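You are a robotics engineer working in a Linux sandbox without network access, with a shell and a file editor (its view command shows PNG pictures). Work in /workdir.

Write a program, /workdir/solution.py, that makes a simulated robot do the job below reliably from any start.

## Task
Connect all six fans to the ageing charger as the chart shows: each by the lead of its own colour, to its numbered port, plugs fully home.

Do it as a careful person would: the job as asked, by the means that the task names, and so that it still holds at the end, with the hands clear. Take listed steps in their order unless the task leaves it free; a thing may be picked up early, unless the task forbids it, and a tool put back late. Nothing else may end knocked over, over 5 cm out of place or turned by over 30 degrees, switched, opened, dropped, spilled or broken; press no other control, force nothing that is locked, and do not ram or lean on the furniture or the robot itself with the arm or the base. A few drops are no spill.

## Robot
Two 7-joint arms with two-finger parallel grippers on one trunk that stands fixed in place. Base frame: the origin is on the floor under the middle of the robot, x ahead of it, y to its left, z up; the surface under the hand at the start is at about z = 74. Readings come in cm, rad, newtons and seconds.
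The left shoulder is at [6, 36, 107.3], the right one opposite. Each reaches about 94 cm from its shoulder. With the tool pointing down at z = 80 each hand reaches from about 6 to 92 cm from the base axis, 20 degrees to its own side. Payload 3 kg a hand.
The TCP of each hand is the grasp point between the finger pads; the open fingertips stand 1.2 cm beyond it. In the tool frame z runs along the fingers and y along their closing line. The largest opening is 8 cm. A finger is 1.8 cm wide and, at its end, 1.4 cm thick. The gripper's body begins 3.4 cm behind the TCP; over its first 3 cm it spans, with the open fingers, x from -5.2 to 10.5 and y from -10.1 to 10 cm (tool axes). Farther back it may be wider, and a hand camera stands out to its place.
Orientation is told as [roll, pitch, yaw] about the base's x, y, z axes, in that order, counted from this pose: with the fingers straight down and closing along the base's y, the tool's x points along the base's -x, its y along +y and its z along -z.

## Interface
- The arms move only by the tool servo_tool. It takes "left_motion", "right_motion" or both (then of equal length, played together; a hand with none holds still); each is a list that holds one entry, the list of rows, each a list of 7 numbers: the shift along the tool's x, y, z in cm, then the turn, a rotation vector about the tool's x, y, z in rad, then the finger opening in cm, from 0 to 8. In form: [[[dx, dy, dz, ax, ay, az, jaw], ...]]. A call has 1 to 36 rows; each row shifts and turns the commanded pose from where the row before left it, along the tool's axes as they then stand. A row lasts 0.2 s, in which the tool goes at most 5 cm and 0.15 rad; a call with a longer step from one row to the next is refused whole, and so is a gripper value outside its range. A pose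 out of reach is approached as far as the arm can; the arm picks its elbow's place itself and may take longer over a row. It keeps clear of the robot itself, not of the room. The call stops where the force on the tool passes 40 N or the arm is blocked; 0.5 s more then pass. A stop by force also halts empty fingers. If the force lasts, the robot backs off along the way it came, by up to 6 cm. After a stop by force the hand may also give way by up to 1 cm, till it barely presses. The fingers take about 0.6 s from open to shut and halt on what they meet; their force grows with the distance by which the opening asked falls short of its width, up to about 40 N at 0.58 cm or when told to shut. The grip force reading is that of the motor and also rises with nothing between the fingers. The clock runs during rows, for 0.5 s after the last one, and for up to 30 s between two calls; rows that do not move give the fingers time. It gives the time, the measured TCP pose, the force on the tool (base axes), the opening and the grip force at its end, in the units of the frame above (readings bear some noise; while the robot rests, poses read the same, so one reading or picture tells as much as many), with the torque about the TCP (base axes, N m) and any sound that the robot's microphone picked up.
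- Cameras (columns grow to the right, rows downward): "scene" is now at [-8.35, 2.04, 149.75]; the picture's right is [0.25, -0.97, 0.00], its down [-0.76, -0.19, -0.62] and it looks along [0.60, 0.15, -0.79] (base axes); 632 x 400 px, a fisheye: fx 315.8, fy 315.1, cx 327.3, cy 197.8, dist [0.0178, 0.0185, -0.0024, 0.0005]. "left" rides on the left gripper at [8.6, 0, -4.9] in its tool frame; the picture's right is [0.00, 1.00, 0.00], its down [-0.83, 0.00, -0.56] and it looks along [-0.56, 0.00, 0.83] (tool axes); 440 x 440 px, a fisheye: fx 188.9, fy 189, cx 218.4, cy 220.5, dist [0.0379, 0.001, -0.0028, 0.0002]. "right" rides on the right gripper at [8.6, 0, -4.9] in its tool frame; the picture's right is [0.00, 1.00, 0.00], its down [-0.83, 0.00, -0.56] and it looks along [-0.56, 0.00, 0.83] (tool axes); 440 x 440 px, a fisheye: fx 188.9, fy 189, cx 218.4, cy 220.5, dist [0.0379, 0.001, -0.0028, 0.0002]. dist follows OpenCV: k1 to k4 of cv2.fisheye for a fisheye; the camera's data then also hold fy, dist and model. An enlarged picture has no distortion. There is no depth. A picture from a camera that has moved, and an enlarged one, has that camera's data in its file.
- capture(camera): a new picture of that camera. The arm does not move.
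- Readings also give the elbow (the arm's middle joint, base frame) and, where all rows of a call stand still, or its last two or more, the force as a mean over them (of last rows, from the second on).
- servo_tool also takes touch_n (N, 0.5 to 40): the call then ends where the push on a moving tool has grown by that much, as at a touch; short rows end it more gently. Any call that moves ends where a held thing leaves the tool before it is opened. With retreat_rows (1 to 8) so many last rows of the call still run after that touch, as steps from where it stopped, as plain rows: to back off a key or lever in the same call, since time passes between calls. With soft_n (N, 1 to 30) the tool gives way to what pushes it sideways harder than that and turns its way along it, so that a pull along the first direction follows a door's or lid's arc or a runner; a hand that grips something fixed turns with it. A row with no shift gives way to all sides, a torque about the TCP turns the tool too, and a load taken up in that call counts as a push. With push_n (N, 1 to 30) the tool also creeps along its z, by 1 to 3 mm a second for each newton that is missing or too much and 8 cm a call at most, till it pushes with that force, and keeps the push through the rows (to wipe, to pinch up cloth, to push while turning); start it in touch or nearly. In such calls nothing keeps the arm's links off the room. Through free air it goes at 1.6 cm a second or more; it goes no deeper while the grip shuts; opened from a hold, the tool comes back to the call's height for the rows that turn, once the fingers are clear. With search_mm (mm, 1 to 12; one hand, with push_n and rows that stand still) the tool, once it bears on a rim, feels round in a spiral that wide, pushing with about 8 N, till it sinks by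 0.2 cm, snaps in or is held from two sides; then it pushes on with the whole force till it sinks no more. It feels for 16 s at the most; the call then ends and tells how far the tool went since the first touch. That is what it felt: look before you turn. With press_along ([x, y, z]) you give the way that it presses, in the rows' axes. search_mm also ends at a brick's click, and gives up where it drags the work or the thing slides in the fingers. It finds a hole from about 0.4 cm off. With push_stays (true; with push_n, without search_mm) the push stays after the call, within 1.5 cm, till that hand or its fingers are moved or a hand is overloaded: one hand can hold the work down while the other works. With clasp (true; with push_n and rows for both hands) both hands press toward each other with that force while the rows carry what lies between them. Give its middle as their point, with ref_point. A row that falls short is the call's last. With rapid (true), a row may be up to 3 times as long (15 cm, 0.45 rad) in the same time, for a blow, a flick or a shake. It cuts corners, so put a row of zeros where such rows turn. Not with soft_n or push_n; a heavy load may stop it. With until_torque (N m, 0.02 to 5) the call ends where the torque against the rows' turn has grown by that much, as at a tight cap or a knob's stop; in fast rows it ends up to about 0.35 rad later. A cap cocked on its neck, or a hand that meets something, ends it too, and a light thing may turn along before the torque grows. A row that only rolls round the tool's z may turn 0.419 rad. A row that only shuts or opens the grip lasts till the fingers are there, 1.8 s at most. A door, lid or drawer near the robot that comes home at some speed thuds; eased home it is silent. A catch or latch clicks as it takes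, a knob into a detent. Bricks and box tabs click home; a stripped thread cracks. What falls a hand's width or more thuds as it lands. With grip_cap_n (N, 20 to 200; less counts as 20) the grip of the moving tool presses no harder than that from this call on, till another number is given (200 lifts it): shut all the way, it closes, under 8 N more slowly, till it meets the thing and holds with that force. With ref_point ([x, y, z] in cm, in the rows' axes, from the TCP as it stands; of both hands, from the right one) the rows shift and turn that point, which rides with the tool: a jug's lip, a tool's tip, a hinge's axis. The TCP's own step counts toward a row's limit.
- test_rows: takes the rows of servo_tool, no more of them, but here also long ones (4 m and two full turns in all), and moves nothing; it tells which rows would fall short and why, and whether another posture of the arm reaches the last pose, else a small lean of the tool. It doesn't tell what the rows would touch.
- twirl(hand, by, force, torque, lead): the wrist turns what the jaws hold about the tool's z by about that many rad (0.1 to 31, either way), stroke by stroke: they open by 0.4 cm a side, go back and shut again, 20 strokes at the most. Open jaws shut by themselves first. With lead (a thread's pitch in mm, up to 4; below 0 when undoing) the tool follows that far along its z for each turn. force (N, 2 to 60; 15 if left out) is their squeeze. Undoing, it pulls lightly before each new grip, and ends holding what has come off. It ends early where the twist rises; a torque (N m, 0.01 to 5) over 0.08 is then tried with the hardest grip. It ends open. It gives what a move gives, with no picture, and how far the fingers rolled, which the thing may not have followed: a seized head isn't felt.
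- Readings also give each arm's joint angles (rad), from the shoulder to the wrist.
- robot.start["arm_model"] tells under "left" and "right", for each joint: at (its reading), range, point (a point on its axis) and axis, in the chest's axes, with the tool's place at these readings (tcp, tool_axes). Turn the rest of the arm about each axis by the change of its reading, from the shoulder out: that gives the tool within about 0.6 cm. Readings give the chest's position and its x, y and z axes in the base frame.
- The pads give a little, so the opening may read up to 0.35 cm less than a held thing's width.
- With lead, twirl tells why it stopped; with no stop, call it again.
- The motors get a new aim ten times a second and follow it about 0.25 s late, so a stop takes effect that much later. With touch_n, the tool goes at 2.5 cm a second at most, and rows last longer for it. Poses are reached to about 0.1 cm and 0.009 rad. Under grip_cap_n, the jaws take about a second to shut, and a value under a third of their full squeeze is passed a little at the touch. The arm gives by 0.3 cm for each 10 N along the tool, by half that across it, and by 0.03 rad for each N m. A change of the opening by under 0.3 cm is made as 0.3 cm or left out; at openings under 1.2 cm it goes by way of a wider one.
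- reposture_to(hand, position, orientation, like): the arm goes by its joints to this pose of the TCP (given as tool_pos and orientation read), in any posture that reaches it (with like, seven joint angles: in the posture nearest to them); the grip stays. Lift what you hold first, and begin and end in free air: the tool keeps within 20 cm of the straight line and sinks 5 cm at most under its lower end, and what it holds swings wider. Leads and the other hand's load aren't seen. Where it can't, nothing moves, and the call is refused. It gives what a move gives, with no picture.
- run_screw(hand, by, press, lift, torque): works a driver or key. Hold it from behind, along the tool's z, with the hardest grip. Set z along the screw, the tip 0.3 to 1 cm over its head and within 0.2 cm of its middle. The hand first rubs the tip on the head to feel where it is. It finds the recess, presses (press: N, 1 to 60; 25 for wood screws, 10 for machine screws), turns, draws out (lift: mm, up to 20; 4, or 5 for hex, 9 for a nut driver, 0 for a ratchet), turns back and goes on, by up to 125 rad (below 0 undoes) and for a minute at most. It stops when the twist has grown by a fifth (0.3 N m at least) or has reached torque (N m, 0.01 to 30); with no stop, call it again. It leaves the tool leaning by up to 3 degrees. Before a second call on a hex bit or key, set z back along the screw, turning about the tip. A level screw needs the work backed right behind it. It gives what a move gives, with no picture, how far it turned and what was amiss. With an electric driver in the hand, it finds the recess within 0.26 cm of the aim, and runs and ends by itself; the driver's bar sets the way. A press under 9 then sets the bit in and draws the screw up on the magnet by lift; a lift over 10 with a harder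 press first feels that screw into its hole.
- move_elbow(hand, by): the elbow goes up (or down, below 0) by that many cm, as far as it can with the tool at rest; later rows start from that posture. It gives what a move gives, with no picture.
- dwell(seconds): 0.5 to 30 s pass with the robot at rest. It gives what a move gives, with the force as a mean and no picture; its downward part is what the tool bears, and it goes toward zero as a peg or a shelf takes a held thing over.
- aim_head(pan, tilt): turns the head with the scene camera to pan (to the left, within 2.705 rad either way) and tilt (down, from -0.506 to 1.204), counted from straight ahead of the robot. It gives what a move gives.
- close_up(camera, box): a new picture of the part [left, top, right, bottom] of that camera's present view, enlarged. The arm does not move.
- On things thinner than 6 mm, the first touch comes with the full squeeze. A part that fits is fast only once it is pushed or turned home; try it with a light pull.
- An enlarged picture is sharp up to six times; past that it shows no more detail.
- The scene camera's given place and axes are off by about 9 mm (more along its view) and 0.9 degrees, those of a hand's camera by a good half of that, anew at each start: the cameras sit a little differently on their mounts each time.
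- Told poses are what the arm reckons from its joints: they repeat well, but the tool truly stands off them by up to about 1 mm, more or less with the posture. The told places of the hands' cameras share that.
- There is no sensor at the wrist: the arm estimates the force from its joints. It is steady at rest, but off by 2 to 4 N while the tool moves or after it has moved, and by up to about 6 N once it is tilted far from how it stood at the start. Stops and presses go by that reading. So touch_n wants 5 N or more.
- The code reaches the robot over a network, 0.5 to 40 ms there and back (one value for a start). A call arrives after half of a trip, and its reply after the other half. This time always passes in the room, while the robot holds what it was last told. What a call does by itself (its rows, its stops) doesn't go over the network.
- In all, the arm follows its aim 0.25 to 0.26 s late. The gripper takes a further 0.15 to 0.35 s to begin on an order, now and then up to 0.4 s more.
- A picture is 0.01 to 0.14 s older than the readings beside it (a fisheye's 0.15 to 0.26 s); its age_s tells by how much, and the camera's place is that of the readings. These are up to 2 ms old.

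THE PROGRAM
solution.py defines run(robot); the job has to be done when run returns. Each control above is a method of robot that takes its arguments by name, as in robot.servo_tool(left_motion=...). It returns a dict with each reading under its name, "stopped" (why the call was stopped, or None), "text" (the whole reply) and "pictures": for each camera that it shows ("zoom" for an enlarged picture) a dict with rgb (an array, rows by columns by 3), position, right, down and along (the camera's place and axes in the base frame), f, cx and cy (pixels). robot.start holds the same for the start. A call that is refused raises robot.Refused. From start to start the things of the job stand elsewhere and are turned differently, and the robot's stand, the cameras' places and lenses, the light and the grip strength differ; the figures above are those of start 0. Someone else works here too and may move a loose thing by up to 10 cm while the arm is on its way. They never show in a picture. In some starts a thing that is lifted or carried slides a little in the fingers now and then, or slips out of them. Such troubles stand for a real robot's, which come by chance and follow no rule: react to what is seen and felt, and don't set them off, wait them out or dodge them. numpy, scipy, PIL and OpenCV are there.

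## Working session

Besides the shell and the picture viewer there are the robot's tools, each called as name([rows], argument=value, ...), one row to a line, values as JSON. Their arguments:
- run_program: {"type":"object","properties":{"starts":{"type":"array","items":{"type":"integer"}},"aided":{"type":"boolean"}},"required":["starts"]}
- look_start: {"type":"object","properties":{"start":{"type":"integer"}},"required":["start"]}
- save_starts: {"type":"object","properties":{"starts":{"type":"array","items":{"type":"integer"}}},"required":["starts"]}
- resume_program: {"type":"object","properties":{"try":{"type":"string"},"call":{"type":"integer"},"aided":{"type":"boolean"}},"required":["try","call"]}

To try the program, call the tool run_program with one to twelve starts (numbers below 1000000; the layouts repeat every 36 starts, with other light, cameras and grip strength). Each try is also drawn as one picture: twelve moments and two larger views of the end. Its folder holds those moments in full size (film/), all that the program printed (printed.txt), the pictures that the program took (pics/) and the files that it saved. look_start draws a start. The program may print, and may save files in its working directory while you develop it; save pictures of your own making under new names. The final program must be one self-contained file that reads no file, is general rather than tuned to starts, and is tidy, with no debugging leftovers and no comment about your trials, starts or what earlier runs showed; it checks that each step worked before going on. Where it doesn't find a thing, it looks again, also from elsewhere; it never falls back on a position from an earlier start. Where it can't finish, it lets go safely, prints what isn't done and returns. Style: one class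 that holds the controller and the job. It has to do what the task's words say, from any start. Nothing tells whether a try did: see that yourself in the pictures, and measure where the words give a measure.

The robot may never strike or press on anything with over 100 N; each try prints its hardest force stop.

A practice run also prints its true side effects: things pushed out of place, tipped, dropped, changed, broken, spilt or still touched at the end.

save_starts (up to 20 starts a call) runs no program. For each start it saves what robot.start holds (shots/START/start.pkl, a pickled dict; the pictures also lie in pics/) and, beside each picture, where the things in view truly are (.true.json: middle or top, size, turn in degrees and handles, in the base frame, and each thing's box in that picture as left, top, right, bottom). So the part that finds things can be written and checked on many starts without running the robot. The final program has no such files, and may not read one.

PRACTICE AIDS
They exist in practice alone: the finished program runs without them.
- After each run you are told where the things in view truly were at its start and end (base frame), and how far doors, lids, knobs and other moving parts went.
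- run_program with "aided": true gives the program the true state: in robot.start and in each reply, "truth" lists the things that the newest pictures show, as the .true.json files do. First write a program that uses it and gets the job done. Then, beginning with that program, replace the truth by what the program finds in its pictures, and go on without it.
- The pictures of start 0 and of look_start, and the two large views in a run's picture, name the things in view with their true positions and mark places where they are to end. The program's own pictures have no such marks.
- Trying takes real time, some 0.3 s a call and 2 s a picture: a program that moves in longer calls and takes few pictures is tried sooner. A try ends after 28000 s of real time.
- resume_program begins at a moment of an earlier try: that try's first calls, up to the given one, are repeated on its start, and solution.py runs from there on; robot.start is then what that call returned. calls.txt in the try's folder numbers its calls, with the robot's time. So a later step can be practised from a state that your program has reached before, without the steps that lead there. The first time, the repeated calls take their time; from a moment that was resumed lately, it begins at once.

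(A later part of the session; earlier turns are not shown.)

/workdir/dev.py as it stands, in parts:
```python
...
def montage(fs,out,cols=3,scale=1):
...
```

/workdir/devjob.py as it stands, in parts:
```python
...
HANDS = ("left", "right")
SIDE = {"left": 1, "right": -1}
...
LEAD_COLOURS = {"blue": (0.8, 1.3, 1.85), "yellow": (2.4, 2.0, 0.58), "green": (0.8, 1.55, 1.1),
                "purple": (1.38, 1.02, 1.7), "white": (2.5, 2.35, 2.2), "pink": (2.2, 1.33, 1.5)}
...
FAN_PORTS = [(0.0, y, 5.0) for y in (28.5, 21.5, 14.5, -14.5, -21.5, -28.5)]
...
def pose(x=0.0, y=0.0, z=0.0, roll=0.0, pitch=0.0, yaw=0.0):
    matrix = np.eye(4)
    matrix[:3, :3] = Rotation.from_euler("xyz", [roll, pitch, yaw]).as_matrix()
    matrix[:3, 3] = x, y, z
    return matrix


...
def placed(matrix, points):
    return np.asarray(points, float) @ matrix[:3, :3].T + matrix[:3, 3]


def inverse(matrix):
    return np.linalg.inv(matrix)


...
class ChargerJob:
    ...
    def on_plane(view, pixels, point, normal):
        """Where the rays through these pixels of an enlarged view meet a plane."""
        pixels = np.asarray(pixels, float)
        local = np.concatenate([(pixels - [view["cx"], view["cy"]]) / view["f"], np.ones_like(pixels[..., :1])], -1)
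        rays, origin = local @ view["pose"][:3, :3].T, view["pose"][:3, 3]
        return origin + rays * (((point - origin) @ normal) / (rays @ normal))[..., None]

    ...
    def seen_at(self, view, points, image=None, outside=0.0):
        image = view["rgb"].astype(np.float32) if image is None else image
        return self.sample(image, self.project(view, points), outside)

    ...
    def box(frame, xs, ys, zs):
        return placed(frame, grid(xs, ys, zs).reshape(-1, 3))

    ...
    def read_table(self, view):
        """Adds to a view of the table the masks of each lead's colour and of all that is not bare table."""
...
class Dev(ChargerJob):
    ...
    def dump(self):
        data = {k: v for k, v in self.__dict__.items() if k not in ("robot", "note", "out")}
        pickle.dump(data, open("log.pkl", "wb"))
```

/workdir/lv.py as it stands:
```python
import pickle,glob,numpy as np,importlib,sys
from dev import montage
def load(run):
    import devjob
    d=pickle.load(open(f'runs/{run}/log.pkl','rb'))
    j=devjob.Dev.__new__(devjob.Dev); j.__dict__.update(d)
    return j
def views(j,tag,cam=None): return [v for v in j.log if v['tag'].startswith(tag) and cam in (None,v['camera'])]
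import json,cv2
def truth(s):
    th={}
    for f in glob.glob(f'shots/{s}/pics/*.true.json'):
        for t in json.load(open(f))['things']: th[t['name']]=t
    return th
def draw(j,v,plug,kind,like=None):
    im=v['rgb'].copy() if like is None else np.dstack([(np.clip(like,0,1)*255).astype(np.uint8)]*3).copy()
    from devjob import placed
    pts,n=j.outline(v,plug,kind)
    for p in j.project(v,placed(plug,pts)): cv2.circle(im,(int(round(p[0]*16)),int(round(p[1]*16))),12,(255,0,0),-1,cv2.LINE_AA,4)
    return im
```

run_program(starts=[85,123,116,181,125,154,219,153,112,122,192,196])

```text
start 85: the program ran to its end; ended at 624 s after 485 calls; force stops 0; side effects: none; picture: runs/042_start85/film.png
truly, at the start (base frame, cm): blue charge lead middle [58.4, 37.6, 74.2]; blue wide plug middle [69.7, 29.4, 74.4], turned -118.0 degrees; blue narrow plug middle [71.5, 32.9, 74.4], turned -118.0 degrees; yellow charge lead middle [51.6, 15.9, 74.2]; yellow wide plug middle [65.6, 16.0, 74.4], turned -81.0 degrees; yellow narrow plug middle [64.9, 19.9, 74.4], turned -81.0 degrees; green charge lead middle [57.4, 10.0, 74.2]; green wide plug middle [69.4, 7.8, 74.4], turned -120.0 degrees; green narrow plug middle [71.4, 11.3, 74.4], turned -120.0 degrees; purple charge lead middle [54.1, -4.9, 74.2]; purple wide plug middle [67.7, -2.0, 74.4], turned -86.0 degrees; purple narrow plug middle [67.9, -6.0, 74.4], turned -86.0 degrees; white charge lead middle [54.1, -18.2, 74.4]; white wide plug middle [66.6, -11.7, 74.4], turned -69.0 degrees; white narrow plug middle [67.5, -15.6, 74.4], turned -72.0 degrees; pink charge lead middle [51.1, -19.0, 74.2]
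truly, at the end (base frame, cm): blue charge lead middle [64.7, 18.9, 76.1]; blue wide plug middle [76.8, 6.5, 78.0], turned -90.0 degrees; blue narrow plug middle [76.9, 30.5, 79.0], turned -90.0 degrees; yellow charge lead middle [64.6, 11.9, 76.0]; yellow wide plug middle [76.7, 0.4, 78.0], turned -87.0 degrees; yellow narrow plug middle [76.9, 23.5, 79.0], turned -90.0 degrees; green charge lead middle [63.8, 11.0, 75.8]; green wide plug middle [76.7, 9.5, 78.0], turned -90.0 degrees; green narrow plug middle [76.9, 16.5, 79.0], turned -90.0 degrees; purple charge lead middle [63.4, -9.3, 75.8]; purple wide plug middle [76.7, -5.6, 78.0], turned -88.0 degrees; purple narrow plug middle [76.9, -12.5, 79.0], turned -90.0 degrees; white charge lead middle [64.7, -9.0, 75.9]; white wide plug middle [76.8, 3.5, 78.0], turned -90.0 degrees; white narrow plug middle [76.9, -19.5, 79.0], turned -90.0 degrees; pink charge lead middle [68.0, -17.1, 76.9]
All six fans are connected as the chart shows.
seated 12 attempts 14 real 758

start 123: the program ran to its end; ended at 751 s after 560 calls; force stops 0; side effects: none; picture: runs/042_start123/film.png
truly, at the start (base frame, cm): blue charge lead middle [49.4, 20.1, 74.2]; blue wide plug middle [62.7, 16.5, 74.4], turned -96.0 degrees; blue narrow plug middle [63.3, 20.4, 74.4], turned -95.0 degrees; yellow charge lead middle [55.4, 18.1, 74.3]; yellow wide plug middle [68.2, 12.2, 74.4], turned -105.0 degrees; yellow narrow plug middle [69.0, 16.2, 74.4], turned -105.0 degrees; green charge lead middle [57.3, 9.2, 74.2]; green wide plug middle [70.4, 4.4, 74.4], turned -102.0 degrees; green narrow plug middle [71.2, 8.3, 74.4], turned -102.0 degrees; purple charge lead middle [52.9, -1.9, 74.2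]; purple wide plug middle [66.9, -1.4, 74.4], turned -96.0 degrees; purple narrow plug middle [66.4, -5.4, 74.4], turned -96.0 degrees; white charge lead middle [55.2, -23.2, 74.2]; white wide plug middle [68.6, -19.4, 74.4], turned -83.0 degrees; white narrow plug middle [69.1, -23.4, 74.4], turned -83.0 degrees; pink charge lead middle [57.8, -32.2, 74.2]
truly, at the end (base frame, cm): blue charge lead middle [65.1, 12.7, 75.8]; blue wide plug middle [76.7, 1.5, 78.0], turned -90.0 degrees; blue narrow plug middle [76.9, 25.5, 78.9], turned -90.0 degrees; yellow charge lead middle [64.8, 8.8, 75.6]; yellow wide plug middle [76.7, -4.5, 77.9], turned -90.0 degrees; yellow narrow plug middle [76.9, 18.4, 79.0], turned -90.0 degrees; green charge lead middle [63.7, 6.0, 75.6]; green wide plug middle [76.7, 4.5, 77.9], turned -90.0 degrees; green narrow plug middle [76.9, 11.5, 79.0], turned -90.0 degrees; purple charge lead middle [63.5, -15.1, 75.8]; purple wide plug middle [76.7, -10.5, 78.0], turned -90.0 degrees; purple narrow plug middle [76.9, -17.5, 79.0], turned -90.0 degrees; white charge lead middle [64.5, -13.0, 76.0]; white wide plug middle [76.7, -1.5, 77.9], turned -90.0 degrees; white narrow plug middle [76.9, -24.5, 79.0], turned -90.0 degrees; pink charge lead middle [64.7, -20.0, 76.1]
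All six fans are connected as the chart shows.
seated 12 attempts 15 real 885

start 116: the program ran to its end; ended at 569 s after 441 calls; force stops 0; side effects: none; picture: runs/042_start116/film.png
truly, at the start (base frame, cm): blue charge lead middle [53.7, 14.5, 74.2]; blue wide plug middle [66.3, 8.5, 74.4], turned -107.0 degrees; blue narrow plug middle [67.4, 12.3, 74.4], turned -107.0 degrees; yellow charge lead middle [46.3, -1.6, 74.3]; yellow wide plug middle [60.1, -0.2, 74.5], turned -76.0 degrees; yellow narrow plug middle [59.0, 3.8, 74.4], turned -80.0 degrees; green charge lead middle [54.6, -3.1, 74.3]; green wide plug middle [66.4, -10.0, 74.4], turned -109.0 degrees; green narrow plug middle [68.4, -6.5, 74.4], turned -112.0 degrees; purple charge lead middle [51.2, -17.0, 74.2]; purple wide plug middle [65.1, -17.3, 74.4], turned -100.0 degrees; purple narrow plug middle [64.5, -21.2, 74.4], turned -100.0 degrees; white charge lead middle [51.6, -29.3, 74.2]; white wide plug middle [65.6, -29.3, 74.4], turned -99.0 degrees; white narrow plug middle [65.0, -33.3, 74.4], turned -99.0 degrees; pink charge lead middle [53.4, -42.2, 74.2]
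truly, at the end (base frame, cm): blue charge lead middle [59.6, 3.7, 76.2]; blue wide plug middle [71.8, -8.5, 78.0], turned -90.0 degrees; blue narrow plug middle [71.9, 15.5, 79.0], turned -90.0 degrees; yellow charge lead middle [59.6, -3.1, 75.9]; yellow wide plug middle [71.7, -14.6, 78.0], turned -87.0 degrees; yellow narrow plug middle [71.9, 8.5, 79.0], turned -90.0 degrees; green charge lead middle [58.9, 0.9, 75.7]; green wide plug middle [71.7, -5.4, 78.0], turned -93.0 degrees; green narrow plug middle [71.9, 1.5, 79.0], turned -90.0 degrees; purple charge lead middle [58.5, -24.9, 75.7]; purple wide plug middle [71.7, -20.6, 78.0], turned -86.0 degrees; purple narrow plug middle [71.9, -27.5, 79.0], turned -90.0 degrees; white charge lead middle [59.5, -23.1, 76.0]; white wide plug middle [71.8, -11.5, 78.0], turned -90.0 degrees; white narrow plug middle [71.9, -34.5, 78.9], turned -90.0 degrees; pink charge lead middle [59.8, -30.4, 76.0]
All six fans are connected as the chart shows.
seated 12 attempts 12 real 697

start 181: the program ran to its end; ended at 592 s after 462 calls; force stops 0; side effects: none; picture: runs/042_start181/film.png
truly, at the start (base frame, cm): blue charge lead middle [45.4, 10.7, 74.2]; blue wide plug middle [58.8, 14.0, 74.4], turned -67.0 degrees; blue narrow plug middle [57.5, 17.8, 74.4], turned -67.0 degrees; yellow charge lead middle [43.9, 3.1, 74.2]; yellow wide plug middle [58.0, 2.6, 74.4], turned -86.0 degrees; yellow narrow plug middle [57.1, 6.6, 74.4], turned -85.0 degrees; green charge lead middle [47.1, -7.1, 74.2]; green wide plug middle [60.9, -5.3, 74.4], turned -74.0 degrees; green narrow plug middle [59.7, -1.5, 74.4], turned -74.0 degrees; purple charge lead middle [48.5, -11.5, 74.3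]; purple wide plug middle [62.0, -14.1, 74.4], turned -114.0 degrees; purple narrow plug middle [60.4, -17.7, 74.4], turned -114.0 degrees; white charge lead middle [38.6, -14.1, 74.2]; white wide plug middle [52.5, -13.7, 74.4], turned -97.0 degrees; white narrow plug middle [52.0, -17.6, 74.4], turned -97.0 degrees; pink charge lead middle [43.8, -31.9, 74.2]
truly, at the end (base frame, cm): blue charge lead middle [54.6, 8.7, 76.3]; blue wide plug middle [66.7, -3.5, 78.0], turned -90.0 degrees; blue narrow plug middle [66.9, 20.5, 79.0], turned -90.0 degrees; yellow charge lead middle [54.6, 1.9, 76.1]; yellow wide plug middle [66.7, -9.5, 78.0], turned -90.0 degrees; yellow narrow plug middle [66.9, 13.5, 79.0], turned -90.0 degrees; green charge lead middle [53.5, 2.8, 75.8]; green wide plug middle [66.7, -0.4, 78.0], turned -93.0 degrees; green narrow plug middle [66.9, 6.5, 79.0], turned -90.0 degrees; purple charge lead middle [53.6, -19.9, 75.8]; purple wide plug middle [66.7, -15.6, 78.0], turned -86.0 degrees; purple narrow plug middle [66.9, -22.5, 79.0], turned -90.0 degrees; white charge lead middle [54.8, -18.7, 76.2]; white wide plug middle [66.7, -6.6, 78.0], turned -89.0 degrees; white narrow plug middle [66.9, -29.5, 79.0], turned -90.0 degrees; pink charge lead middle [54.7, -24.8, 76.2]
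All six fans are connected as the chart shows.
seated 12 attempts 12 real 757

start 125: the program ran to its end; ended at 712 s after 551 calls; force stops 0; side effects: none; picture: runs/042_start125/film.png
truly, at the start (base frame, cm): blue charge lead middle [37.3, 18.9, 74.1]; blue wide plug middle [50.7, 22.6, 74.4], turned -66.0 degrees; blue narrow plug middle [49.1, 26.3, 74.4], turned -66.0 degrees; yellow charge lead middle [46.6, 16.9, 74.2]; yellow wide plug middle [60.3, 19.8, 74.4], turned -70.0 degrees; yellow narrow plug middle [58.9, 23.5, 74.4], turned -70.0 degrees; green charge lead middle [48.9, 7.4, 74.2]; green wide plug middle [62.0, 2.6, 74.4], turned -102.0 degrees; green narrow plug middle [62.8, 6.6, 74.4], turned -102.0 degrees; purple charge lead middle [48.8, -7.0, 74.2]; purple wide plug middle [61.9, -2.1, 74.4], turned -78.0 degrees; purple narrow plug middle [62.7, -6.0, 74.4], turned -80.0 degrees; white charge lead middle [49.1, -5.9, 74.3]; white wide plug middle [61.1, -12.8, 74.4], turned -125.0 degrees; white narrow plug middle [58.8, -16.0, 74.4], turned -125.0 degrees; pink charge lead middle [45.0, -19.5, 74.2]
truly, at the end (base frame, cm): blue charge lead middle [54.7, 17.3, 76.2]; blue wide plug middle [66.8, 6.5, 78.0], turned -90.0 degrees; blue narrow plug middle [66.9, 30.4, 79.0], turned -90.0 degrees; yellow charge lead middle [54.8, 13.3, 76.2]; yellow wide plug middle [66.7, 0.5, 78.0], turned -91.0 degrees; yellow narrow plug middle [66.9, 23.5, 79.0], turned -90.0 degrees; green charge lead middle [53.5, 14.1, 75.8]; green wide plug middle [66.7, 9.6, 78.0], turned -93.0 degrees; green narrow plug middle [66.9, 16.4, 79.0], turned -90.0 degrees; purple charge lead middle [54.3, -9.4, 75.7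]; purple wide plug middle [66.7, -5.6, 78.0], turned -86.0 degrees; purple narrow plug middle [66.9, -12.4, 79.0], turned -90.0 degrees; white charge lead middle [56.3, -10.9, 76.3]; white wide plug middle [66.7, 3.4, 78.0], turned -88.0 degrees; white narrow plug middle [66.9, -19.5, 79.0], turned -90.0 degrees; pink charge lead middle [54.7, -14.8, 76.2]
All six fans are connected as the chart shows.
seated 12 attempts 18 real 873

start 154: the program ran to its end; ended at 1523 s after 1112 calls; force stops 1, the hardest at 40 N; side effects: none; picture: runs/042_start154/film.png
truly, at the start (base frame, cm): blue charge lead middle [45.5, 21.7, 74.2]; blue wide plug middle [57.1, 13.9, 74.4], turned -116.0 degrees; blue narrow plug middle [58.8, 17.5, 74.4], turned -116.0 degrees; yellow charge lead middle [43.0, 8.3, 74.2]; yellow wide plug middle [56.7, 5.8, 74.4], turned -92.0 degrees; yellow narrow plug middle [56.8, 9.7, 74.4], turned -92.0 degrees; green charge lead middle [44.1, -1.9, 74.3]; green wide plug middle [58.2, -2.3, 74.4], turned -86.0 degrees; green narrow plug middle [57.3, 1.4, 74.4], turned -74.0 degrees; purple charge lead middle [45.0, -8.0, 74.2]; purple wide plug middle [58.2, -9.9, 74.4], turned -93.0 degrees; purple narrow plug middle [57.9, -13.7, 74.4], turned -101.0 degrees; white charge lead middle [44.2, -27.0, 74.2]; white wide plug middle [55.1, -18.4, 74.4], turned -60.0 degrees; white narrow plug middle [57.1, -21.8, 74.4], turned -60.0 degrees; pink charge lead middle [45.5, -41.6, 74.2]
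truly, at the end (base frame, cm): blue charge lead middle [49.6, 8.4, 76.1]; blue wide plug middle [61.7, -3.5, 78.0], turned -90.0 degrees; blue narrow plug middle [61.9, 20.5, 79.0], turned -90.0 degrees; yellow charge lead middle [49.6, 1.6, 75.8]; yellow wide plug middle [61.7, -9.4, 78.0], turned -93.0 degrees; yellow narrow plug middle [61.9, 13.5, 79.0], turned -90.0 degrees; green charge lead middle [51.3, 0.3, 75.7]; green wide plug middle [61.8, -0.5, 78.0], turned -90.0 degrees; green narrow plug middle [61.9, 6.5, 79.0], turned -90.0 degrees; purple charge lead middle [51.0, -12.6, 75.8]; purple wide plug middle [61.7, -15.4, 78.0], turned -93.0 degrees; purple narrow plug middle [61.9, -22.4, 79.0], turned -91.0 degrees; white charge lead middle [49.6, -18.1, 75.8]; white wide plug middle [61.7, -6.6, 78.0], turned -86.0 degrees; white narrow plug middle [61.9, -29.5, 79.0], turned -90.0 degrees; pink charge lead middle [55.6, -28.0, 77.6]
All six fans are connected as the chart shows.
seated 12 attempts 40 real 1678

start 219: the program ran to its end; ended at 587 s after 451 calls; force stops 0; side effects: none; picture: runs/042_start219/film.png
truly, at the start (base frame, cm): blue charge lead middle [56.6, 19.9, 74.2]; blue wide plug middle [69.0, 13.4, 74.4], turned -109.0 degrees; blue narrow plug middle [70.3, 17.2, 74.4], turned -109.0 degrees; yellow charge lead middle [51.3, 1.5, 74.2]; yellow wide plug middle [65.1, -0.4, 74.4], turned -90.0 degrees; yellow narrow plug middle [65.1, 3.6, 74.4], turned -90.0 degrees; green charge lead middle [58.2, -10.5, 74.2]; green wide plug middle [72.1, -9.7, 74.4], turned -79.0 degrees; green narrow plug middle [71.2, -5.8, 74.4], turned -77.0 degrees; purple charge lead middle [56.9, -13.9,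 74.3]; purple wide plug middle [70.5, -13.6, 74.4], turned -100.0 degrees; purple narrow plug middle [70.5, -17.6, 74.4], turned -100.0 degrees; white charge lead middle [59.2, -30.3, 74.2]; white wide plug middle [70.9, -22.9, 74.4], turned -61.0 degrees; white narrow plug middle [72.6, -26.5, 74.4], turned -62.0 degrees; pink charge lead middle [48.2, -35.5, 74.2]
truly, at the end (base frame, cm): blue charge lead middle [64.6, 3.7, 76.2]; blue wide plug middle [76.8, -8.5, 78.0], turned -90.0 degrees; blue narrow plug middle [76.9, 15.5, 79.0], turned -90.0 degrees; yellow charge lead middle [64.6, -2.8, 76.0]; yellow wide plug middle [76.7, -14.5, 78.0], turned -89.0 degrees; yellow narrow plug middle [76.9, 8.5, 79.0], turned -90.0 degrees; green charge lead middle [63.4, -2.0, 75.8]; green wide plug middle [76.8, -5.5, 78.0], turned -90.0 degrees; green narrow plug middle [76.9, 1.4, 79.0], turned -90.0 degrees; purple charge lead middle [63.4, -23.9, 76.0]; purple wide plug middle [76.8, -20.5, 78.0], turned -90.0 degrees; purple narrow plug middle [76.9, -27.5, 79.0], turned -90.0 degrees; white charge lead middle [64.7, -24.7, 76.2]; white wide plug middle [76.8, -11.5, 78.0], turned -90.0 degrees; white narrow plug middle [76.9, -34.4, 79.0], turned -90.0 degrees; pink charge lead middle [64.8, -28.2, 75.9]
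All six fans are connected as the chart shows.
seated 12 attempts 12 real 700

start 153: the program ran to its end; ended at 557 s after 445 calls; force stops 0; side effects: none; picture: runs/042_start153/film.png
truly, at the start (base frame, cm): blue charge lead middle [54.5, 33.5, 74.2]; blue wide plug middle [68.4, 32.5, 74.4], turned -86.0 degrees; blue narrow plug middle [68.1, 36.5, 74.4], turned -86.0 degrees; yellow charge lead middle [54.6, 22.9, 74.2]; yellow wide plug middle [68.5, 21.3, 74.4], turned -88.0 degrees; yellow narrow plug middle [68.3, 25.3, 74.4], turned -88.0 degrees; green charge lead middle [50.5, 16.5, 74.2]; green wide plug middle [63.5, 11.6, 74.4], turned -102.0 degrees; green narrow plug middle [64.3, 15.5, 74.4], turned -102.0 degrees; purple charge lead middle [51.1, 5.0, 74.2]; purple wide plug middle [65.0, 3.4, 74.4], turned -105.0 degrees; purple narrow plug middle [63.9, -0.4, 74.4], turned -105.0 degrees; white charge lead middle [50.0, -7.8, 74.2]; white wide plug middle [63.9, -7.1, 74.4], turned -96.0 degrees; white narrow plug middle [63.5, -11.1, 74.4], turned -96.0 degrees; pink charge lead middle [49.2, -16.9, 74.2]
truly, at the end (base frame, cm): blue charge lead middle [59.7, 23.9, 76.1]; blue wide plug middle [71.8, 11.5, 78.0], turned -90.0 degrees; blue narrow plug middle [71.9, 35.5, 78.9], turned -90.0 degrees; yellow charge lead middle [59.6, 16.9, 75.9]; yellow wide plug middle [71.7, 5.4, 78.0], turned -88.0 degrees; yellow narrow plug middle [71.9, 28.5, 79.0], turned -90.0 degrees; green charge lead middle [58.9, 20.7, 75.8]; green wide plug middle [71.8, 14.5, 78.0], turned -90.0 degrees; green narrow plug middle [71.9, 21.5, 79.0], turned -90.0 degrees; purple charge lead middle [58.4, -4.5, 75.9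]; purple wide plug middle [71.7, -0.6, 78.0], turned -87.0 degrees; purple narrow plug middle [71.9, -7.5, 79.0], turned -90.0 degrees; white charge lead middle [59.8, -4.7, 76.1]; white wide plug middle [71.8, 8.5, 78.0], turned -90.0 degrees; white narrow plug middle [71.9, -14.6, 79.0], turned -90.0 degrees; pink charge lead middle [59.6, -8.6, 76.3]
All six fans are connected as the chart shows.
seated 12 attempts 12 real 681

start 112: the program ran to its end; ended at 681 s after 530 calls; force stops 0; side effects: none; picture: runs/042_start112/film.png
truly, at the start (base frame, cm): blue charge lead middle [39.4, 25.2, 74.3]; blue wide plug middle [53.1, 25.4, 74.4], turned -82.0 degrees; blue narrow plug middle [52.9, 29.4, 74.4], turned -81.0 degrees; yellow charge lead middle [38.6, 22.2, 74.2]; yellow wide plug middle [51.0, 15.6, 74.4], turned -108.0 degrees; yellow narrow plug middle [52.1, 19.5, 74.4], turned -108.0 degrees; green charge lead middle [40.8, 4.0, 74.2]; green wide plug middle [54.3, 7.2, 74.4], turned -69.0 degrees; green narrow plug middle [52.9, 10.9, 74.4], turned -69.0 degrees; purple charge lead middle [43.8, -11.2, 74.2]; purple wide plug middle [56.2, -4.3, 74.4], turned -66.0 degrees; purple narrow plug middle [57.1, -8.3, 74.4], turned -68.0 degrees; white charge lead middle [43.2, -18.4, 74.2]; white wide plug middle [56.0, -13.2, 74.4], turned -76.0 degrees; white narrow plug middle [57.2, -17.1, 74.4], turned -79.0 degrees; pink charge lead middle [43.6, -34.7, 74.2]
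truly, at the end (base frame, cm): blue charge lead middle [49.7, 18.5, 76.0]; blue wide plug middle [61.8, 6.5, 78.0], turned -90.0 degrees; blue narrow plug middle [61.9, 30.5, 79.0], turned -90.0 degrees; yellow charge lead middle [49.8, 11.4, 75.8]; yellow wide plug middle [61.7, 0.5, 77.9], turned -90.0 degrees; yellow narrow plug middle [61.9, 23.4, 79.0], turned -89.0 degrees; green charge lead middle [48.6, 14.5, 75.7]; green wide plug middle [61.7, 9.5, 78.0], turned -91.0 degrees; green narrow plug middle [61.9, 16.5, 79.0], turned -90.0 degrees; purple charge lead middle [48.5, -10.2, 75.8]; purple wide plug middle [61.7, -5.6, 78.0], turned -88.0 degrees; purple narrow plug middle [61.9, -12.5, 79.0], turned -90.0 degrees; white charge lead middle [49.5, -8.1, 76.0]; white wide plug middle [61.7, 3.5, 78.0], turned -90.0 degrees; white narrow plug middle [61.9, -19.5, 79.0], turned -90.0 degrees; pink charge lead middle [49.7, -14.9, 76.2]
All six fans are connected as the chart shows.
seated 12 attempts 14 real 829

start 122: the program ran to its end; ended at 606 s after 476 calls; force stops 0; side effects: none; picture: runs/042_start122/film.png
truly, at the start (base frame, cm): blue charge lead middle [43.3, 11.6, 74.2]; blue wide plug middle [57.0, 8.7, 74.4], turned -94.0 degrees; blue narrow plug middle [57.2, 12.7, 74.4], turned -94.0 degrees; yellow charge lead middle [46.1, -1.3, 74.2]; yellow wide plug middle [59.9, 0.5, 74.4], turned -75.0 degrees; yellow narrow plug middle [58.8, 4.4, 74.4], turned -74.0 degrees; green charge lead middle [48.3, -8.2, 74.3]; green wide plug middle [61.6, -12.1, 74.4], turned -98.0 degrees; green narrow plug middle [62.1, -8.1, 74.4], turned -98.0 degrees; purple charge lead middle [46.5, -20.0, 74.2];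 purple wide plug middle [60.3, -18.1, 74.4], turned -91.0 degrees; purple narrow plug middle [60.3, -22.1, 74.4], turned -91.0 degrees; white charge lead middle [44.5, -30.5, 74.3]; white wide plug middle [57.7, -25.9, 74.4], turned -83.0 degrees; white narrow plug middle [58.3, -29.7, 74.4], turned -78.0 degrees; pink charge lead middle [51.1, -29.5, 74.3]
truly, at the end (base frame, cm): blue charge lead middle [54.6, 2.4, 76.2]; blue wide plug middle [66.7, -8.4, 78.0], turned -93.0 degrees; blue narrow plug middle [66.9, 15.5, 79.0], turned -90.0 degrees; yellow charge lead middle [54.7, -1.7, 76.3]; yellow wide plug middle [66.7, -14.5, 78.0], turned -90.0 degrees; yellow narrow plug middle [66.9, 8.5, 79.0], turned -90.0 degrees; green charge lead middle [53.4, -1.6, 75.8]; green wide plug middle [66.7, -5.5, 78.0], turned -91.0 degrees; green narrow plug middle [66.9, 1.4, 79.0], turned -90.0 degrees; purple charge lead middle [53.7, -25.9, 75.6]; purple wide plug middle [66.7, -20.5, 77.9], turned -90.0 degrees; purple narrow plug middle [66.9, -27.5, 78.9], turned -90.0 degrees; white charge lead middle [55.0, -22.2, 75.9]; white wide plug middle [66.7, -11.5, 78.0], turned -91.0 degrees; white narrow plug middle [66.8, -34.4, 79.0], turned -90.0 degrees; pink charge lead middle [54.7, -29.8, 76.2]
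All six fans are connected as the chart shows.
seated 12 attempts 13 real 761

start 192: the program ran to its end; ended at 672 s after 520 calls; force stops 0; side effects: none; picture: runs/042_start192/film.png
truly, at the start (base frame, cm): blue charge lead middle [42.9, 23.6, 74.3]; blue wide plug middle [56.9, 25.1, 74.4], turned -75.0 degrees; blue narrow plug middle [55.4, 29.1, 74.4], turned -81.0 degrees; yellow charge lead middle [44.1, 23.3, 74.2]; yellow wide plug middle [54.8, 14.1, 74.4], turned -121.0 degrees; yellow narrow plug middle [56.7, 17.7, 74.4], turned -122.0 degrees; green charge lead middle [46.1, 4.9, 74.2]; green wide plug middle [60.0, 4.5, 74.4], turned -83.0 degrees; green narrow plug middle [59.5, 8.5, 74.4], turned -83.0 degrees; purple charge lead middle [49.8, -7.7, 74.2]; purple wide plug middle [63.2, -4.2, 74.4], turned -84.0 degrees; purple narrow plug middle [63.6, -8.2, 74.4], turned -84.0 degrees; white charge lead middle [48.0, -22.5, 74.3]; white wide plug middle [59.4, -14.5, 74.4], turned -68.0 degrees; white narrow plug middle [61.0, -17.8, 74.4], turned -69.0 degrees; pink charge lead middle [46.6, -20.9, 74.3]
truly, at the end (base frame, cm): blue charge lead middle [53.5, 11.9, 75.8]; blue wide plug middle [66.7, 6.6, 78.0], turned -93.0 degrees; blue narrow plug middle [66.9, 16.5, 79.0], turned -90.0 degrees; yellow charge lead middle [55.0, 11.9, 76.0]; yellow wide plug middle [66.7, 0.4, 78.0], turned -89.0 degrees; yellow narrow plug middle [66.9, 23.5, 79.0], turned -89.0 degrees; green charge lead middle [54.3, 19.4, 76.1]; green wide plug middle [66.7, 9.4, 78.0], turned -88.0 degrees; green narrow plug middle [66.9, 30.5, 79.0], turned -90.0 degrees; purple charge lead middle [53.6, -10.5, 75.7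]; purple wide plug middle [66.7, -5.5, 78.0], turned -89.0 degrees; purple narrow plug middle [66.9, -12.5, 79.0], turned -90.0 degrees; white charge lead middle [55.6, -10.9, 76.1]; white wide plug middle [66.7, 3.4, 78.0], turned -89.0 degrees; white narrow plug middle [66.9, -19.6, 79.0], turned -90.0 degrees; pink charge lead middle [54.8, -14.1, 76.1]
All six fans are connected as the chart shows.
seated 12 attempts 15 real 848

start 196: the program ran to its end; ended at 629 s after 483 calls; force stops 0; side effects: none; picture: runs/042_start196/film.png
truly, at the start (base frame, cm): blue charge lead middle [47.5, 18.4, 74.2]; blue wide plug middle [61.3, 16.6, 74.4], turned -89.0 degrees; blue narrow plug middle [61.2, 20.6, 74.4], turned -89.0 degrees; yellow charge lead middle [47.7, -0.3, 74.3]; yellow wide plug middle [61.2, 3.1, 74.4], turned -70.0 degrees; yellow narrow plug middle [59.6, 6.8, 74.4], turned -68.0 degrees; green charge lead middle [46.5, 0.2, 74.3]; green wide plug middle [58.8, -6.3, 74.4], turned -109.0 degrees; green narrow plug middle [60.0, -2.8, 74.4], turned -107.0 degrees; purple charge lead middle [45.0, -12.3, 74.2]; purple wide plug middle [58.9, -14.1, 74.4], turned -106.0 degrees; purple narrow plug middle [57.7, -17.9, 74.4], turned -106.0 degrees; white charge lead middle [46.4, -26.0, 74.2]; white wide plug middle [60.1, -23.6, 74.4], turned -88.0 degrees; white narrow plug middle [60.2, -27.6, 74.4], turned -88.0 degrees; pink charge lead middle [48.0, -43.4, 74.2]
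truly, at the end (base frame, cm): blue charge lead middle [54.6, 8.8, 76.1]; blue wide plug middle [66.7, -3.5, 78.0], turned -92.0 degrees; blue narrow plug middle [66.9, 20.5, 79.0], turned -90.0 degrees; yellow charge lead middle [54.5, 1.8, 75.9]; yellow wide plug middle [66.8, -9.5, 78.0], turned -90.0 degrees; yellow narrow plug middle [66.9, 13.4, 79.0], turned -88.0 degrees; green charge lead middle [54.4, 2.1, 75.5]; green wide plug middle [66.7, -0.5, 77.9], turned -90.0 degrees; green narrow plug middle [66.9, 6.5, 79.0], turned -90.0 degrees; purple charge lead middle [53.5, -19.8, 75.8]; purple wide plug middle [66.7, -15.6, 78.0], turned -88.0 degrees; purple narrow plug middle [66.9, -22.5, 79.0], turned -90.0 degrees; white charge lead middle [54.5, -18.2, 76.1]; white wide plug middle [66.8, -6.5, 78.0], turned -90.0 degrees; white narrow plug middle [66.9, -29.6, 79.0], turned -90.0 degrees; pink charge lead middle [54.7, -24.8, 76.2]
All six fans are connected as the chart shows.
seated 12 attempts 13 real 774
```

```bash
cd /workdir; grep -h "^.* fans" -A5 runs/042_start192/notes.txt | head -8; for r in runs/04*; do echo $r $(grep -h " fans" $r/notes.txt | cut -c1-90); done; ls runs/042_start192/film | tail -4
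```

```text
37 #26 fans ['green', 'yellow', 'blue', 'purple', 'white', 'pink'] [[244. 252. 233.]
 [269. 237. 160.]
 [190. 206. 191.]
 [180. 169. 174.]
 [199. 189. 181.]
 [191. 149. 147.]] {'blue': 2, 'yellow': 4, 'green': 1, 'purple': 6, 'white': 3, 'pink': 5}
runs/042_start112 38 #26 fans ['blue', 'yellow', 'green', 'purple', 'white', 'pink'] [[128. 136. 137.]
runs/042_start116 39 #26 fans ['blue', 'yellow', 'green', 'purple', 'white', 'pink'] [[176. 182. 182.]
runs/042_start122 38 #26 fans ['blue', 'yellow', 'green', 'purple', 'white', 'pink'] [[123. 130. 132.]
runs/042_start123 39 #26 fans ['blue', 'yellow', 'green', 'purple', 'white', 'pink'] [[175. 184. 187.]
runs/042_start125 39 #26 fans ['blue', 'yellow', 'green', 'purple', 'white', 'pink'] [[160. 167. 172.]
runs/042_start153 38 #26 fans ['blue', 'yellow', 'green', 'purple', 'white', 'pink'] [[188. 196. 215.]
runs/042_start154 38 #26 fans ['blue', 'yellow', 'green', 'purple', 'white', 'pink'] [[129. 135. 141.]
runs/042_start181 38 #26 fans ['blue', 'yellow', 'green', 'purple', 'white', 'pink'] [[124. 131. 133.]
runs/042_start192 37 #26 fans ['green', 'yellow', 'blue', 'purple', 'white', 'pink'] [[244. 252. 233.]
runs/042_start196 38 #26 fans ['blue', 'yellow', 'green', 'purple', 'white', 'pink'] [[170. 173. 174.]
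runs/042_start219 40 #28 fans ['blue', 'yellow', 'green', 'purple', 'white', 'pink'] [[167. 176. 180.]
runs/042_start85 38 #26 fans ['blue', 'yellow', 'green', 'purple', 'white', 'pink'] [[164. 170. 172.]
08_405s.png
09_558s.png
10_621s.png
11_672s.png
```

View /workdir/runs/042_start192/film.png

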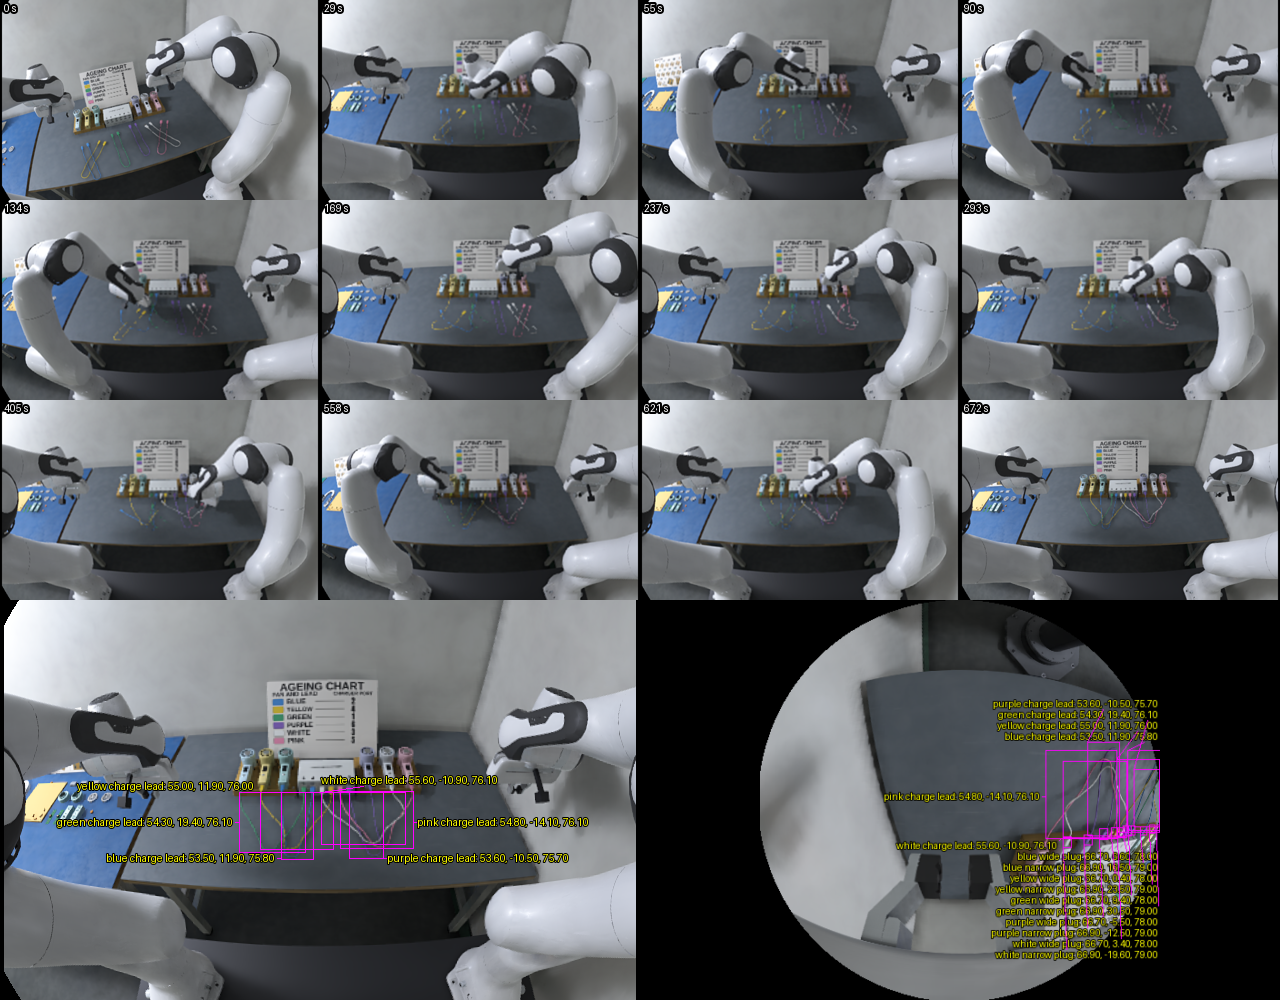

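```bash
cd /workdir; cat > tmp/f1.py <<'EOF'
from lv import *
from devjob import *
ims=[]
for r in ('042_start192','042_start122'):
    j=load(r)
    vs=[v for v in j.log if v['tag']=='survey']
    print([(v['camera'],v['call'],v['rgb'].shape) for v in vs])
    for hand in HANDS:
        v=[v for v in vs if v['camera']==hand][-1] if 0 else [v for v in vs if v['camera']==hand][4]
        ims.append(v['rgb'])
    ims.append(vs[1]['rgb'])
montage([cv2.resize(i,(520,int(520*i.shape[0]/i.shape[1]))) for i in ims],'tmp/m.png',cols=3)
EOF
PYTHONPATH=$PYTHONPATH:. python3 tmp/f1.py; cat dev.py | head -30
```

```text
[('scene', 4, (400, 632, 3)), ('scene', 5, (632, 632, 3)), ('left', 7, (440, 440, 3)), ('left', 9, (440, 440, 3)), ('left', 11, (440, 440, 3)), ('left', 13, (440, 440, 3)), ('left', 15, (440, 440, 3)), ('right', 18, (440, 440, 3)), ('right', 20, (440, 440, 3)), ('right', 22, (440, 440, 3)), ('right', 24, (440, 440, 3)), ('right', 26, (440, 440, 3)), ('right', 28, (440, 440, 3)), ('right', 29, (440, 440, 3)), ('left', 32, (440, 440, 3)), ('left', 33, (440, 440, 3))]
[('scene', 4, (400, 632, 3)), ('scene', 5, (632, 632, 3)), ('left', 7, (440, 440, 3)), ('left', 9, (440, 440, 3)), ('left', 11, (440, 440, 3)), ('left', 13, (440, 440, 3)), ('left', 15, (440, 440, 3)), ('right', 18, (440, 440, 3)), ('right', 20, (440, 440, 3)), ('right', 22, (440, 440, 3)), ('right', 24, (440, 440, 3)), ('right', 26, (440, 440, 3)), ('right', 28, (440, 440, 3)), ('right', 29, (440, 440, 3))]
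import numpy as np, json, cv2
from PIL import Image
def load(path):
    d=json.load(open(path.replace('.png','.json')))
    d={k:(np.array(v) if isinstance(v,list) else v) for k,v in d.items()}
    d['rgb']=np.array(Image.open(path).convert('RGB'))
    return d
def ray(p,u,v):
    x=(u-p['cx'])/p['f']; y=(v-p['cy'])/p.get('fy',p['f'])
    if p.get('model')=='fisheye':
        rd=np.hypot(x,y); th=rd; k=p['dist']
        for _ in range(10): th=rd/(1+k[0]*th**2+k[1]*th**4+k[2]*th**6+k[3]*th**8)
        s=np.sin(th)/max(rd,1e-9); d=np.array([x*s,y*s,np.cos(th)])
    else: d=np.array([x,y,1.])
    d=d[0]*p['right']+d[1]*p['down']+d[2]*p['along']
    return d/np.linalg.norm(d)
def onz(p,u,v,z):
    d=ray(p,u,v); return p['position']+d*(z-p['position'][2])/d[2]
def onx(p,u,v,x):
    d=ray(p,u,v); return p['position']+d*(x-p['position'][0])/d[0]
def tri(obs):
    A=np.zeros((3,3)); b=np.zeros(3)
    for p,u,v in obs:
        d=ray(p,u,v); M=np.eye(3)-np.outer(d,d); A+=M; b+=M@p['position']
    return np.linalg.solve(A,b)
def montage(fs,out,cols=3,scale=1):
    ims=[Image.open(f).convert('RGB') if isinstance(f,str) else Image.fromarray(f) for f in fs]
    W=max(i.size[0] for i in ims);H=max(i.size[1] for i in ims)
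    rows=(len(ims)+cols-1)//cols
    m=Image.new('RGB',(W*cols,H*rows))
```

View /workdir/tmp/m.png

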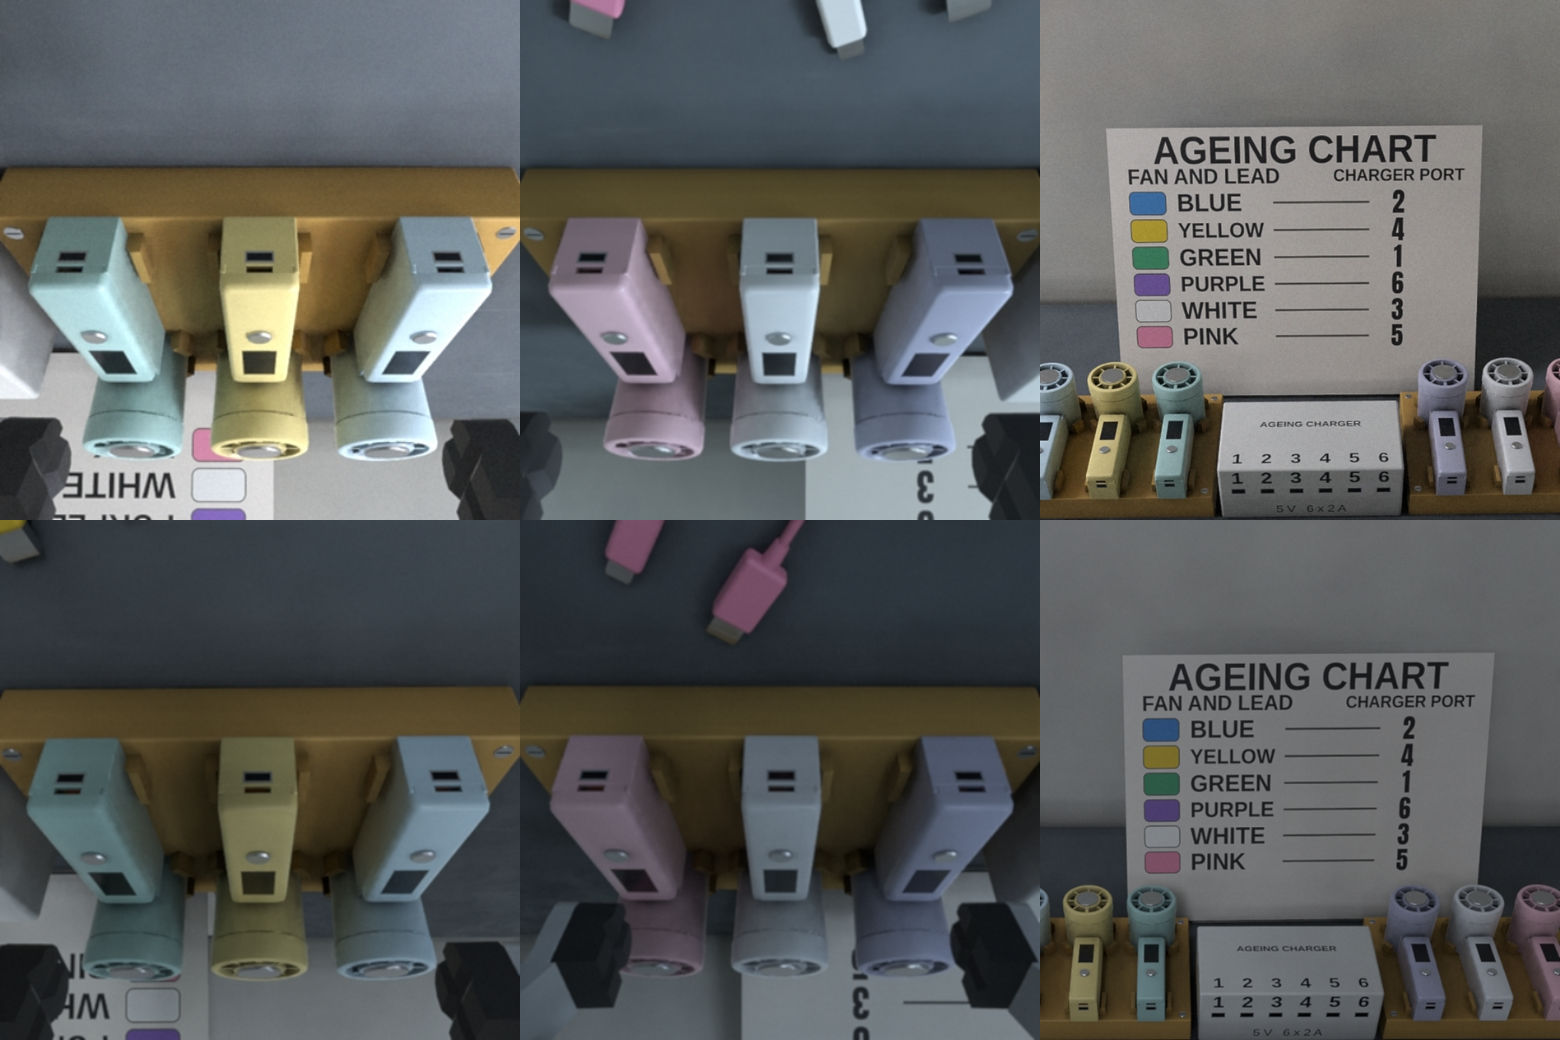

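```bash
cd /workdir; cat > tmp/f2.py <<'EOF'
from lv import *
from devjob import *
import os
data=[];seen=set()
for r in sorted(os.listdir('runs'),reverse=True):
    s=int(r.split('start')[1])
    if s in seen or int(r[:3])<22 or not os.path.exists(f'runs/{r}/log.pkl'): continue
    try: j=load(r)
    except Exception as e: print(r,e); continue
    vs=[v for v in j.log if v['tag']=='survey']
    if len(vs)<12 or len(j.benches)<2: continue
    seen.add(s)
    views={}
    for hand in HANDS:
        hv=[v for v in vs if v['camera']==hand]
        # rack view = first whose centre looks at a rack
        for v in hv:
            c=j.on_plane(v,[220,220],j.benches[hand][:3,3],j.benches[hand][:3,0])
            if abs(placed(inverse(j.benches[hand]),c)[1])>14: 
                v=dict(v); v['pose']=v['told']@j.mount_error[hand]; views[hand]=v; break
    sc=[v for v in vs if v['camera']=='scene']
    data.append(dict(run=r,views=views,scene=sc,benches=j.benches))
print(len(data))
pickle.dump(data,open('tmp/fans.pkl','wb'))
EOF
PYTHONPATH=$PYTHONPATH:. python3 tmp/f2.py
cat > tmp/f3.py <<'EOF'
from lv import *
from devjob import *
data=pickle.load(open('tmp/fans.pkl','rb'))
j=ChargerJob.__new__(ChargerJob); j.balance={}
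def tints(colours):
    logs = np.log(np.array(colours, float) + 0.05)
    logs -= logs.mean(0)
    logs -= logs.mean(1, keepdims=True)
    return logs / np.linalg.norm(logs)
perms=np.array(list(itertools.permutations(range(6))))
def margin(samples,ref):
    g=((tints(samples)[:,None]-tints(ref))**2).sum(2)
    c=g[np.arange(6),perms].sum(1)
    o=np.argsort(c[1:])[0]+1
    return c[o]-c[0],c[0],perms[o]
S={'top':[], 'end':[], 'both':[]}
for d in data:
    out={k:[] for k in S}
    for hand in HANDS:
        v=d['views'][hand]; j.bench=d['benches'][hand]; j.read_table(v)
        for port in [p for p in FAN_PORTS if p[1]*SIDE[hand]>0]:
            f=j.bench@pose(*port)
            top=j.seen_at(v,j.box(f,[0.8,1.3,1.8,2.3],[-0.6,0,0.6],[2.1])[None])[0]
            end=j.seen_at(v,j.box(f,[0],[-0.9,-0.3,0.3,0.9],[-1.3,-1.0,-0.7])[None])[0]
            out['top'].append(np.median(top,0)*j.balance[hand]); out['end'].append(np.median(end,0)*j.balance[hand])
            out['both'].append(np.sqrt(out['top'][-1]*out['end'][-1]))
    for k in S: S[k].append(out[k])
L=list(LEAD_COLOURS.values())
for k in S:
    A=np.array(S[k]); ref=np.exp(np.median(np.log(A),0)); print(k,(ref/ref.mean(1,keepdims=True)).round(2).tolist(),'max',A.max())
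    for name,R in (('lead',L),('own',ref)):
        m=[margin(a,R) for a in A]; mm=np.array([x[0] for x in m]); o=np.argsort(mm)
        print('  ',name,np.percentile(mm,[0,5,50]).round(3),[(data[i]['run'],round(m[i][0],3),round(m[i][1],3),m[i][2].tolist()) for i in o[:3]])
EOF
PYTHONPATH=$PYTHONPATH:. python3 tmp/f3.py
```

```text
53
top [[0.9599999785423279, 1.0099999904632568, 1.0299999713897705], [1.2200000286102295, 1.0700000524520874, 0.7099999785423279], [0.9399999976158142, 1.059999942779541, 1.0], [1.0099999904632568, 0.9599999785423279, 1.0299999713897705], [1.0399999618530273, 1.0, 0.9599999785423279], [1.1699999570846558, 0.9200000166893005, 0.9100000262260437]] max 268.0023
   lead [-0.023  0.07   0.093] [('042_start192', np.float64(-0.023), np.float64(0.147), [2, 1, 0, 3, 4, 5]), ('042_start196', np.float64(0.068), np.float64(0.113), [3, 1, 2, 0, 4, 5]), ('026_start3', np.float64(0.07), np.float64(0.107), [3, 1, 2, 0, 4, 5])]
   own [0.016 0.032 0.042] [('042_start192', np.float64(0.016), np.float64(0.023), [2, 1, 0, 3, 4, 5]), ('029_start37', np.float64(0.029), np.float64(0.025), [2, 1, 0, 3, 4, 5]), ('042_start112', np.float64(0.03), np.float64(0.008), [2, 1, 0, 3, 4, 5])]
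end [[0.949999988079071, 1.0099999904632568, 1.0399999618530273], [1.2400000095367432, 1.0800000429153442, 0.6700000166893005], [0.9399999976158142, 1.0800000429153442, 0.9900000095367432], [1.0099999904632568, 0.9599999785423279, 1.0299999713897705], [1.0399999618530273, 1.0, 0.9599999785423279], [1.190000057220459, 0.9100000262260437, 0.8999999761581421]] max 186.2315
   lead [0.07  0.078 0.1  ] [('042_start112', np.float64(0.07), np.float64(0.098), [2, 1, 0, 3, 4, 5]), ('027_start12', np.float64(0.073), np.float64(0.1), [2, 1, 0, 3, 4, 5]), ('042_start125', np.float64(0.076), np.float64(0.083), [2, 1, 0, 3, 4, 5])]
   own [0.045 0.047 0.053] [('042_start112', np.float64(0.045), np.float64(0.004), [2, 1, 0, 3, 4, 5]), ('038_start50', np.float64(0.045), np.float64(0.001), [2, 1, 0, 3, 4, 5]), ('027_start12', np.float64(0.046), np.float64(0.003), [2, 1, 0, 3, 4, 5])]
both [[0.949999988079071, 1.0099999904632568, 1.0399999618530273], [1.2200000286102295, 1.0800000429153442, 0.699999988079071], [0.949999988079071, 1.059999942779541, 1.0], [1.0199999809265137, 0.9599999785423279, 1.0199999809265137], [1.0399999618530273, 1.0, 0.9599999785423279], [1.190000057220459, 0.9100000262260437, 0.9100000262260437]] max 203.36168
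   lead [0.053 0.08  0.097] [('042_start192', np.float64(0.053), np.float64(0.102), [2, 1, 0, 3, 4, 5]), ('038_start50', np.float64(0.078), np.float64(0.085), [2, 1, 0, 3, 4, 5]), ('027_start12', np.float64(0.08), np.float64(0.095), [2, 1, 0, 3, 4, 5])]
   own [0.032 0.038 0.044] [('042_start192', np.float64(0.032), np.float64(0.011), [2, 1, 0, 3, 4, 5]), ('042_start112', np.float64(0.035), np.float64(0.006), [2, 1, 0, 3, 4, 5]), ('038_start50', np.float64(0.038), np.float64(0.003), [2, 1, 0, 3, 4, 5])]
```

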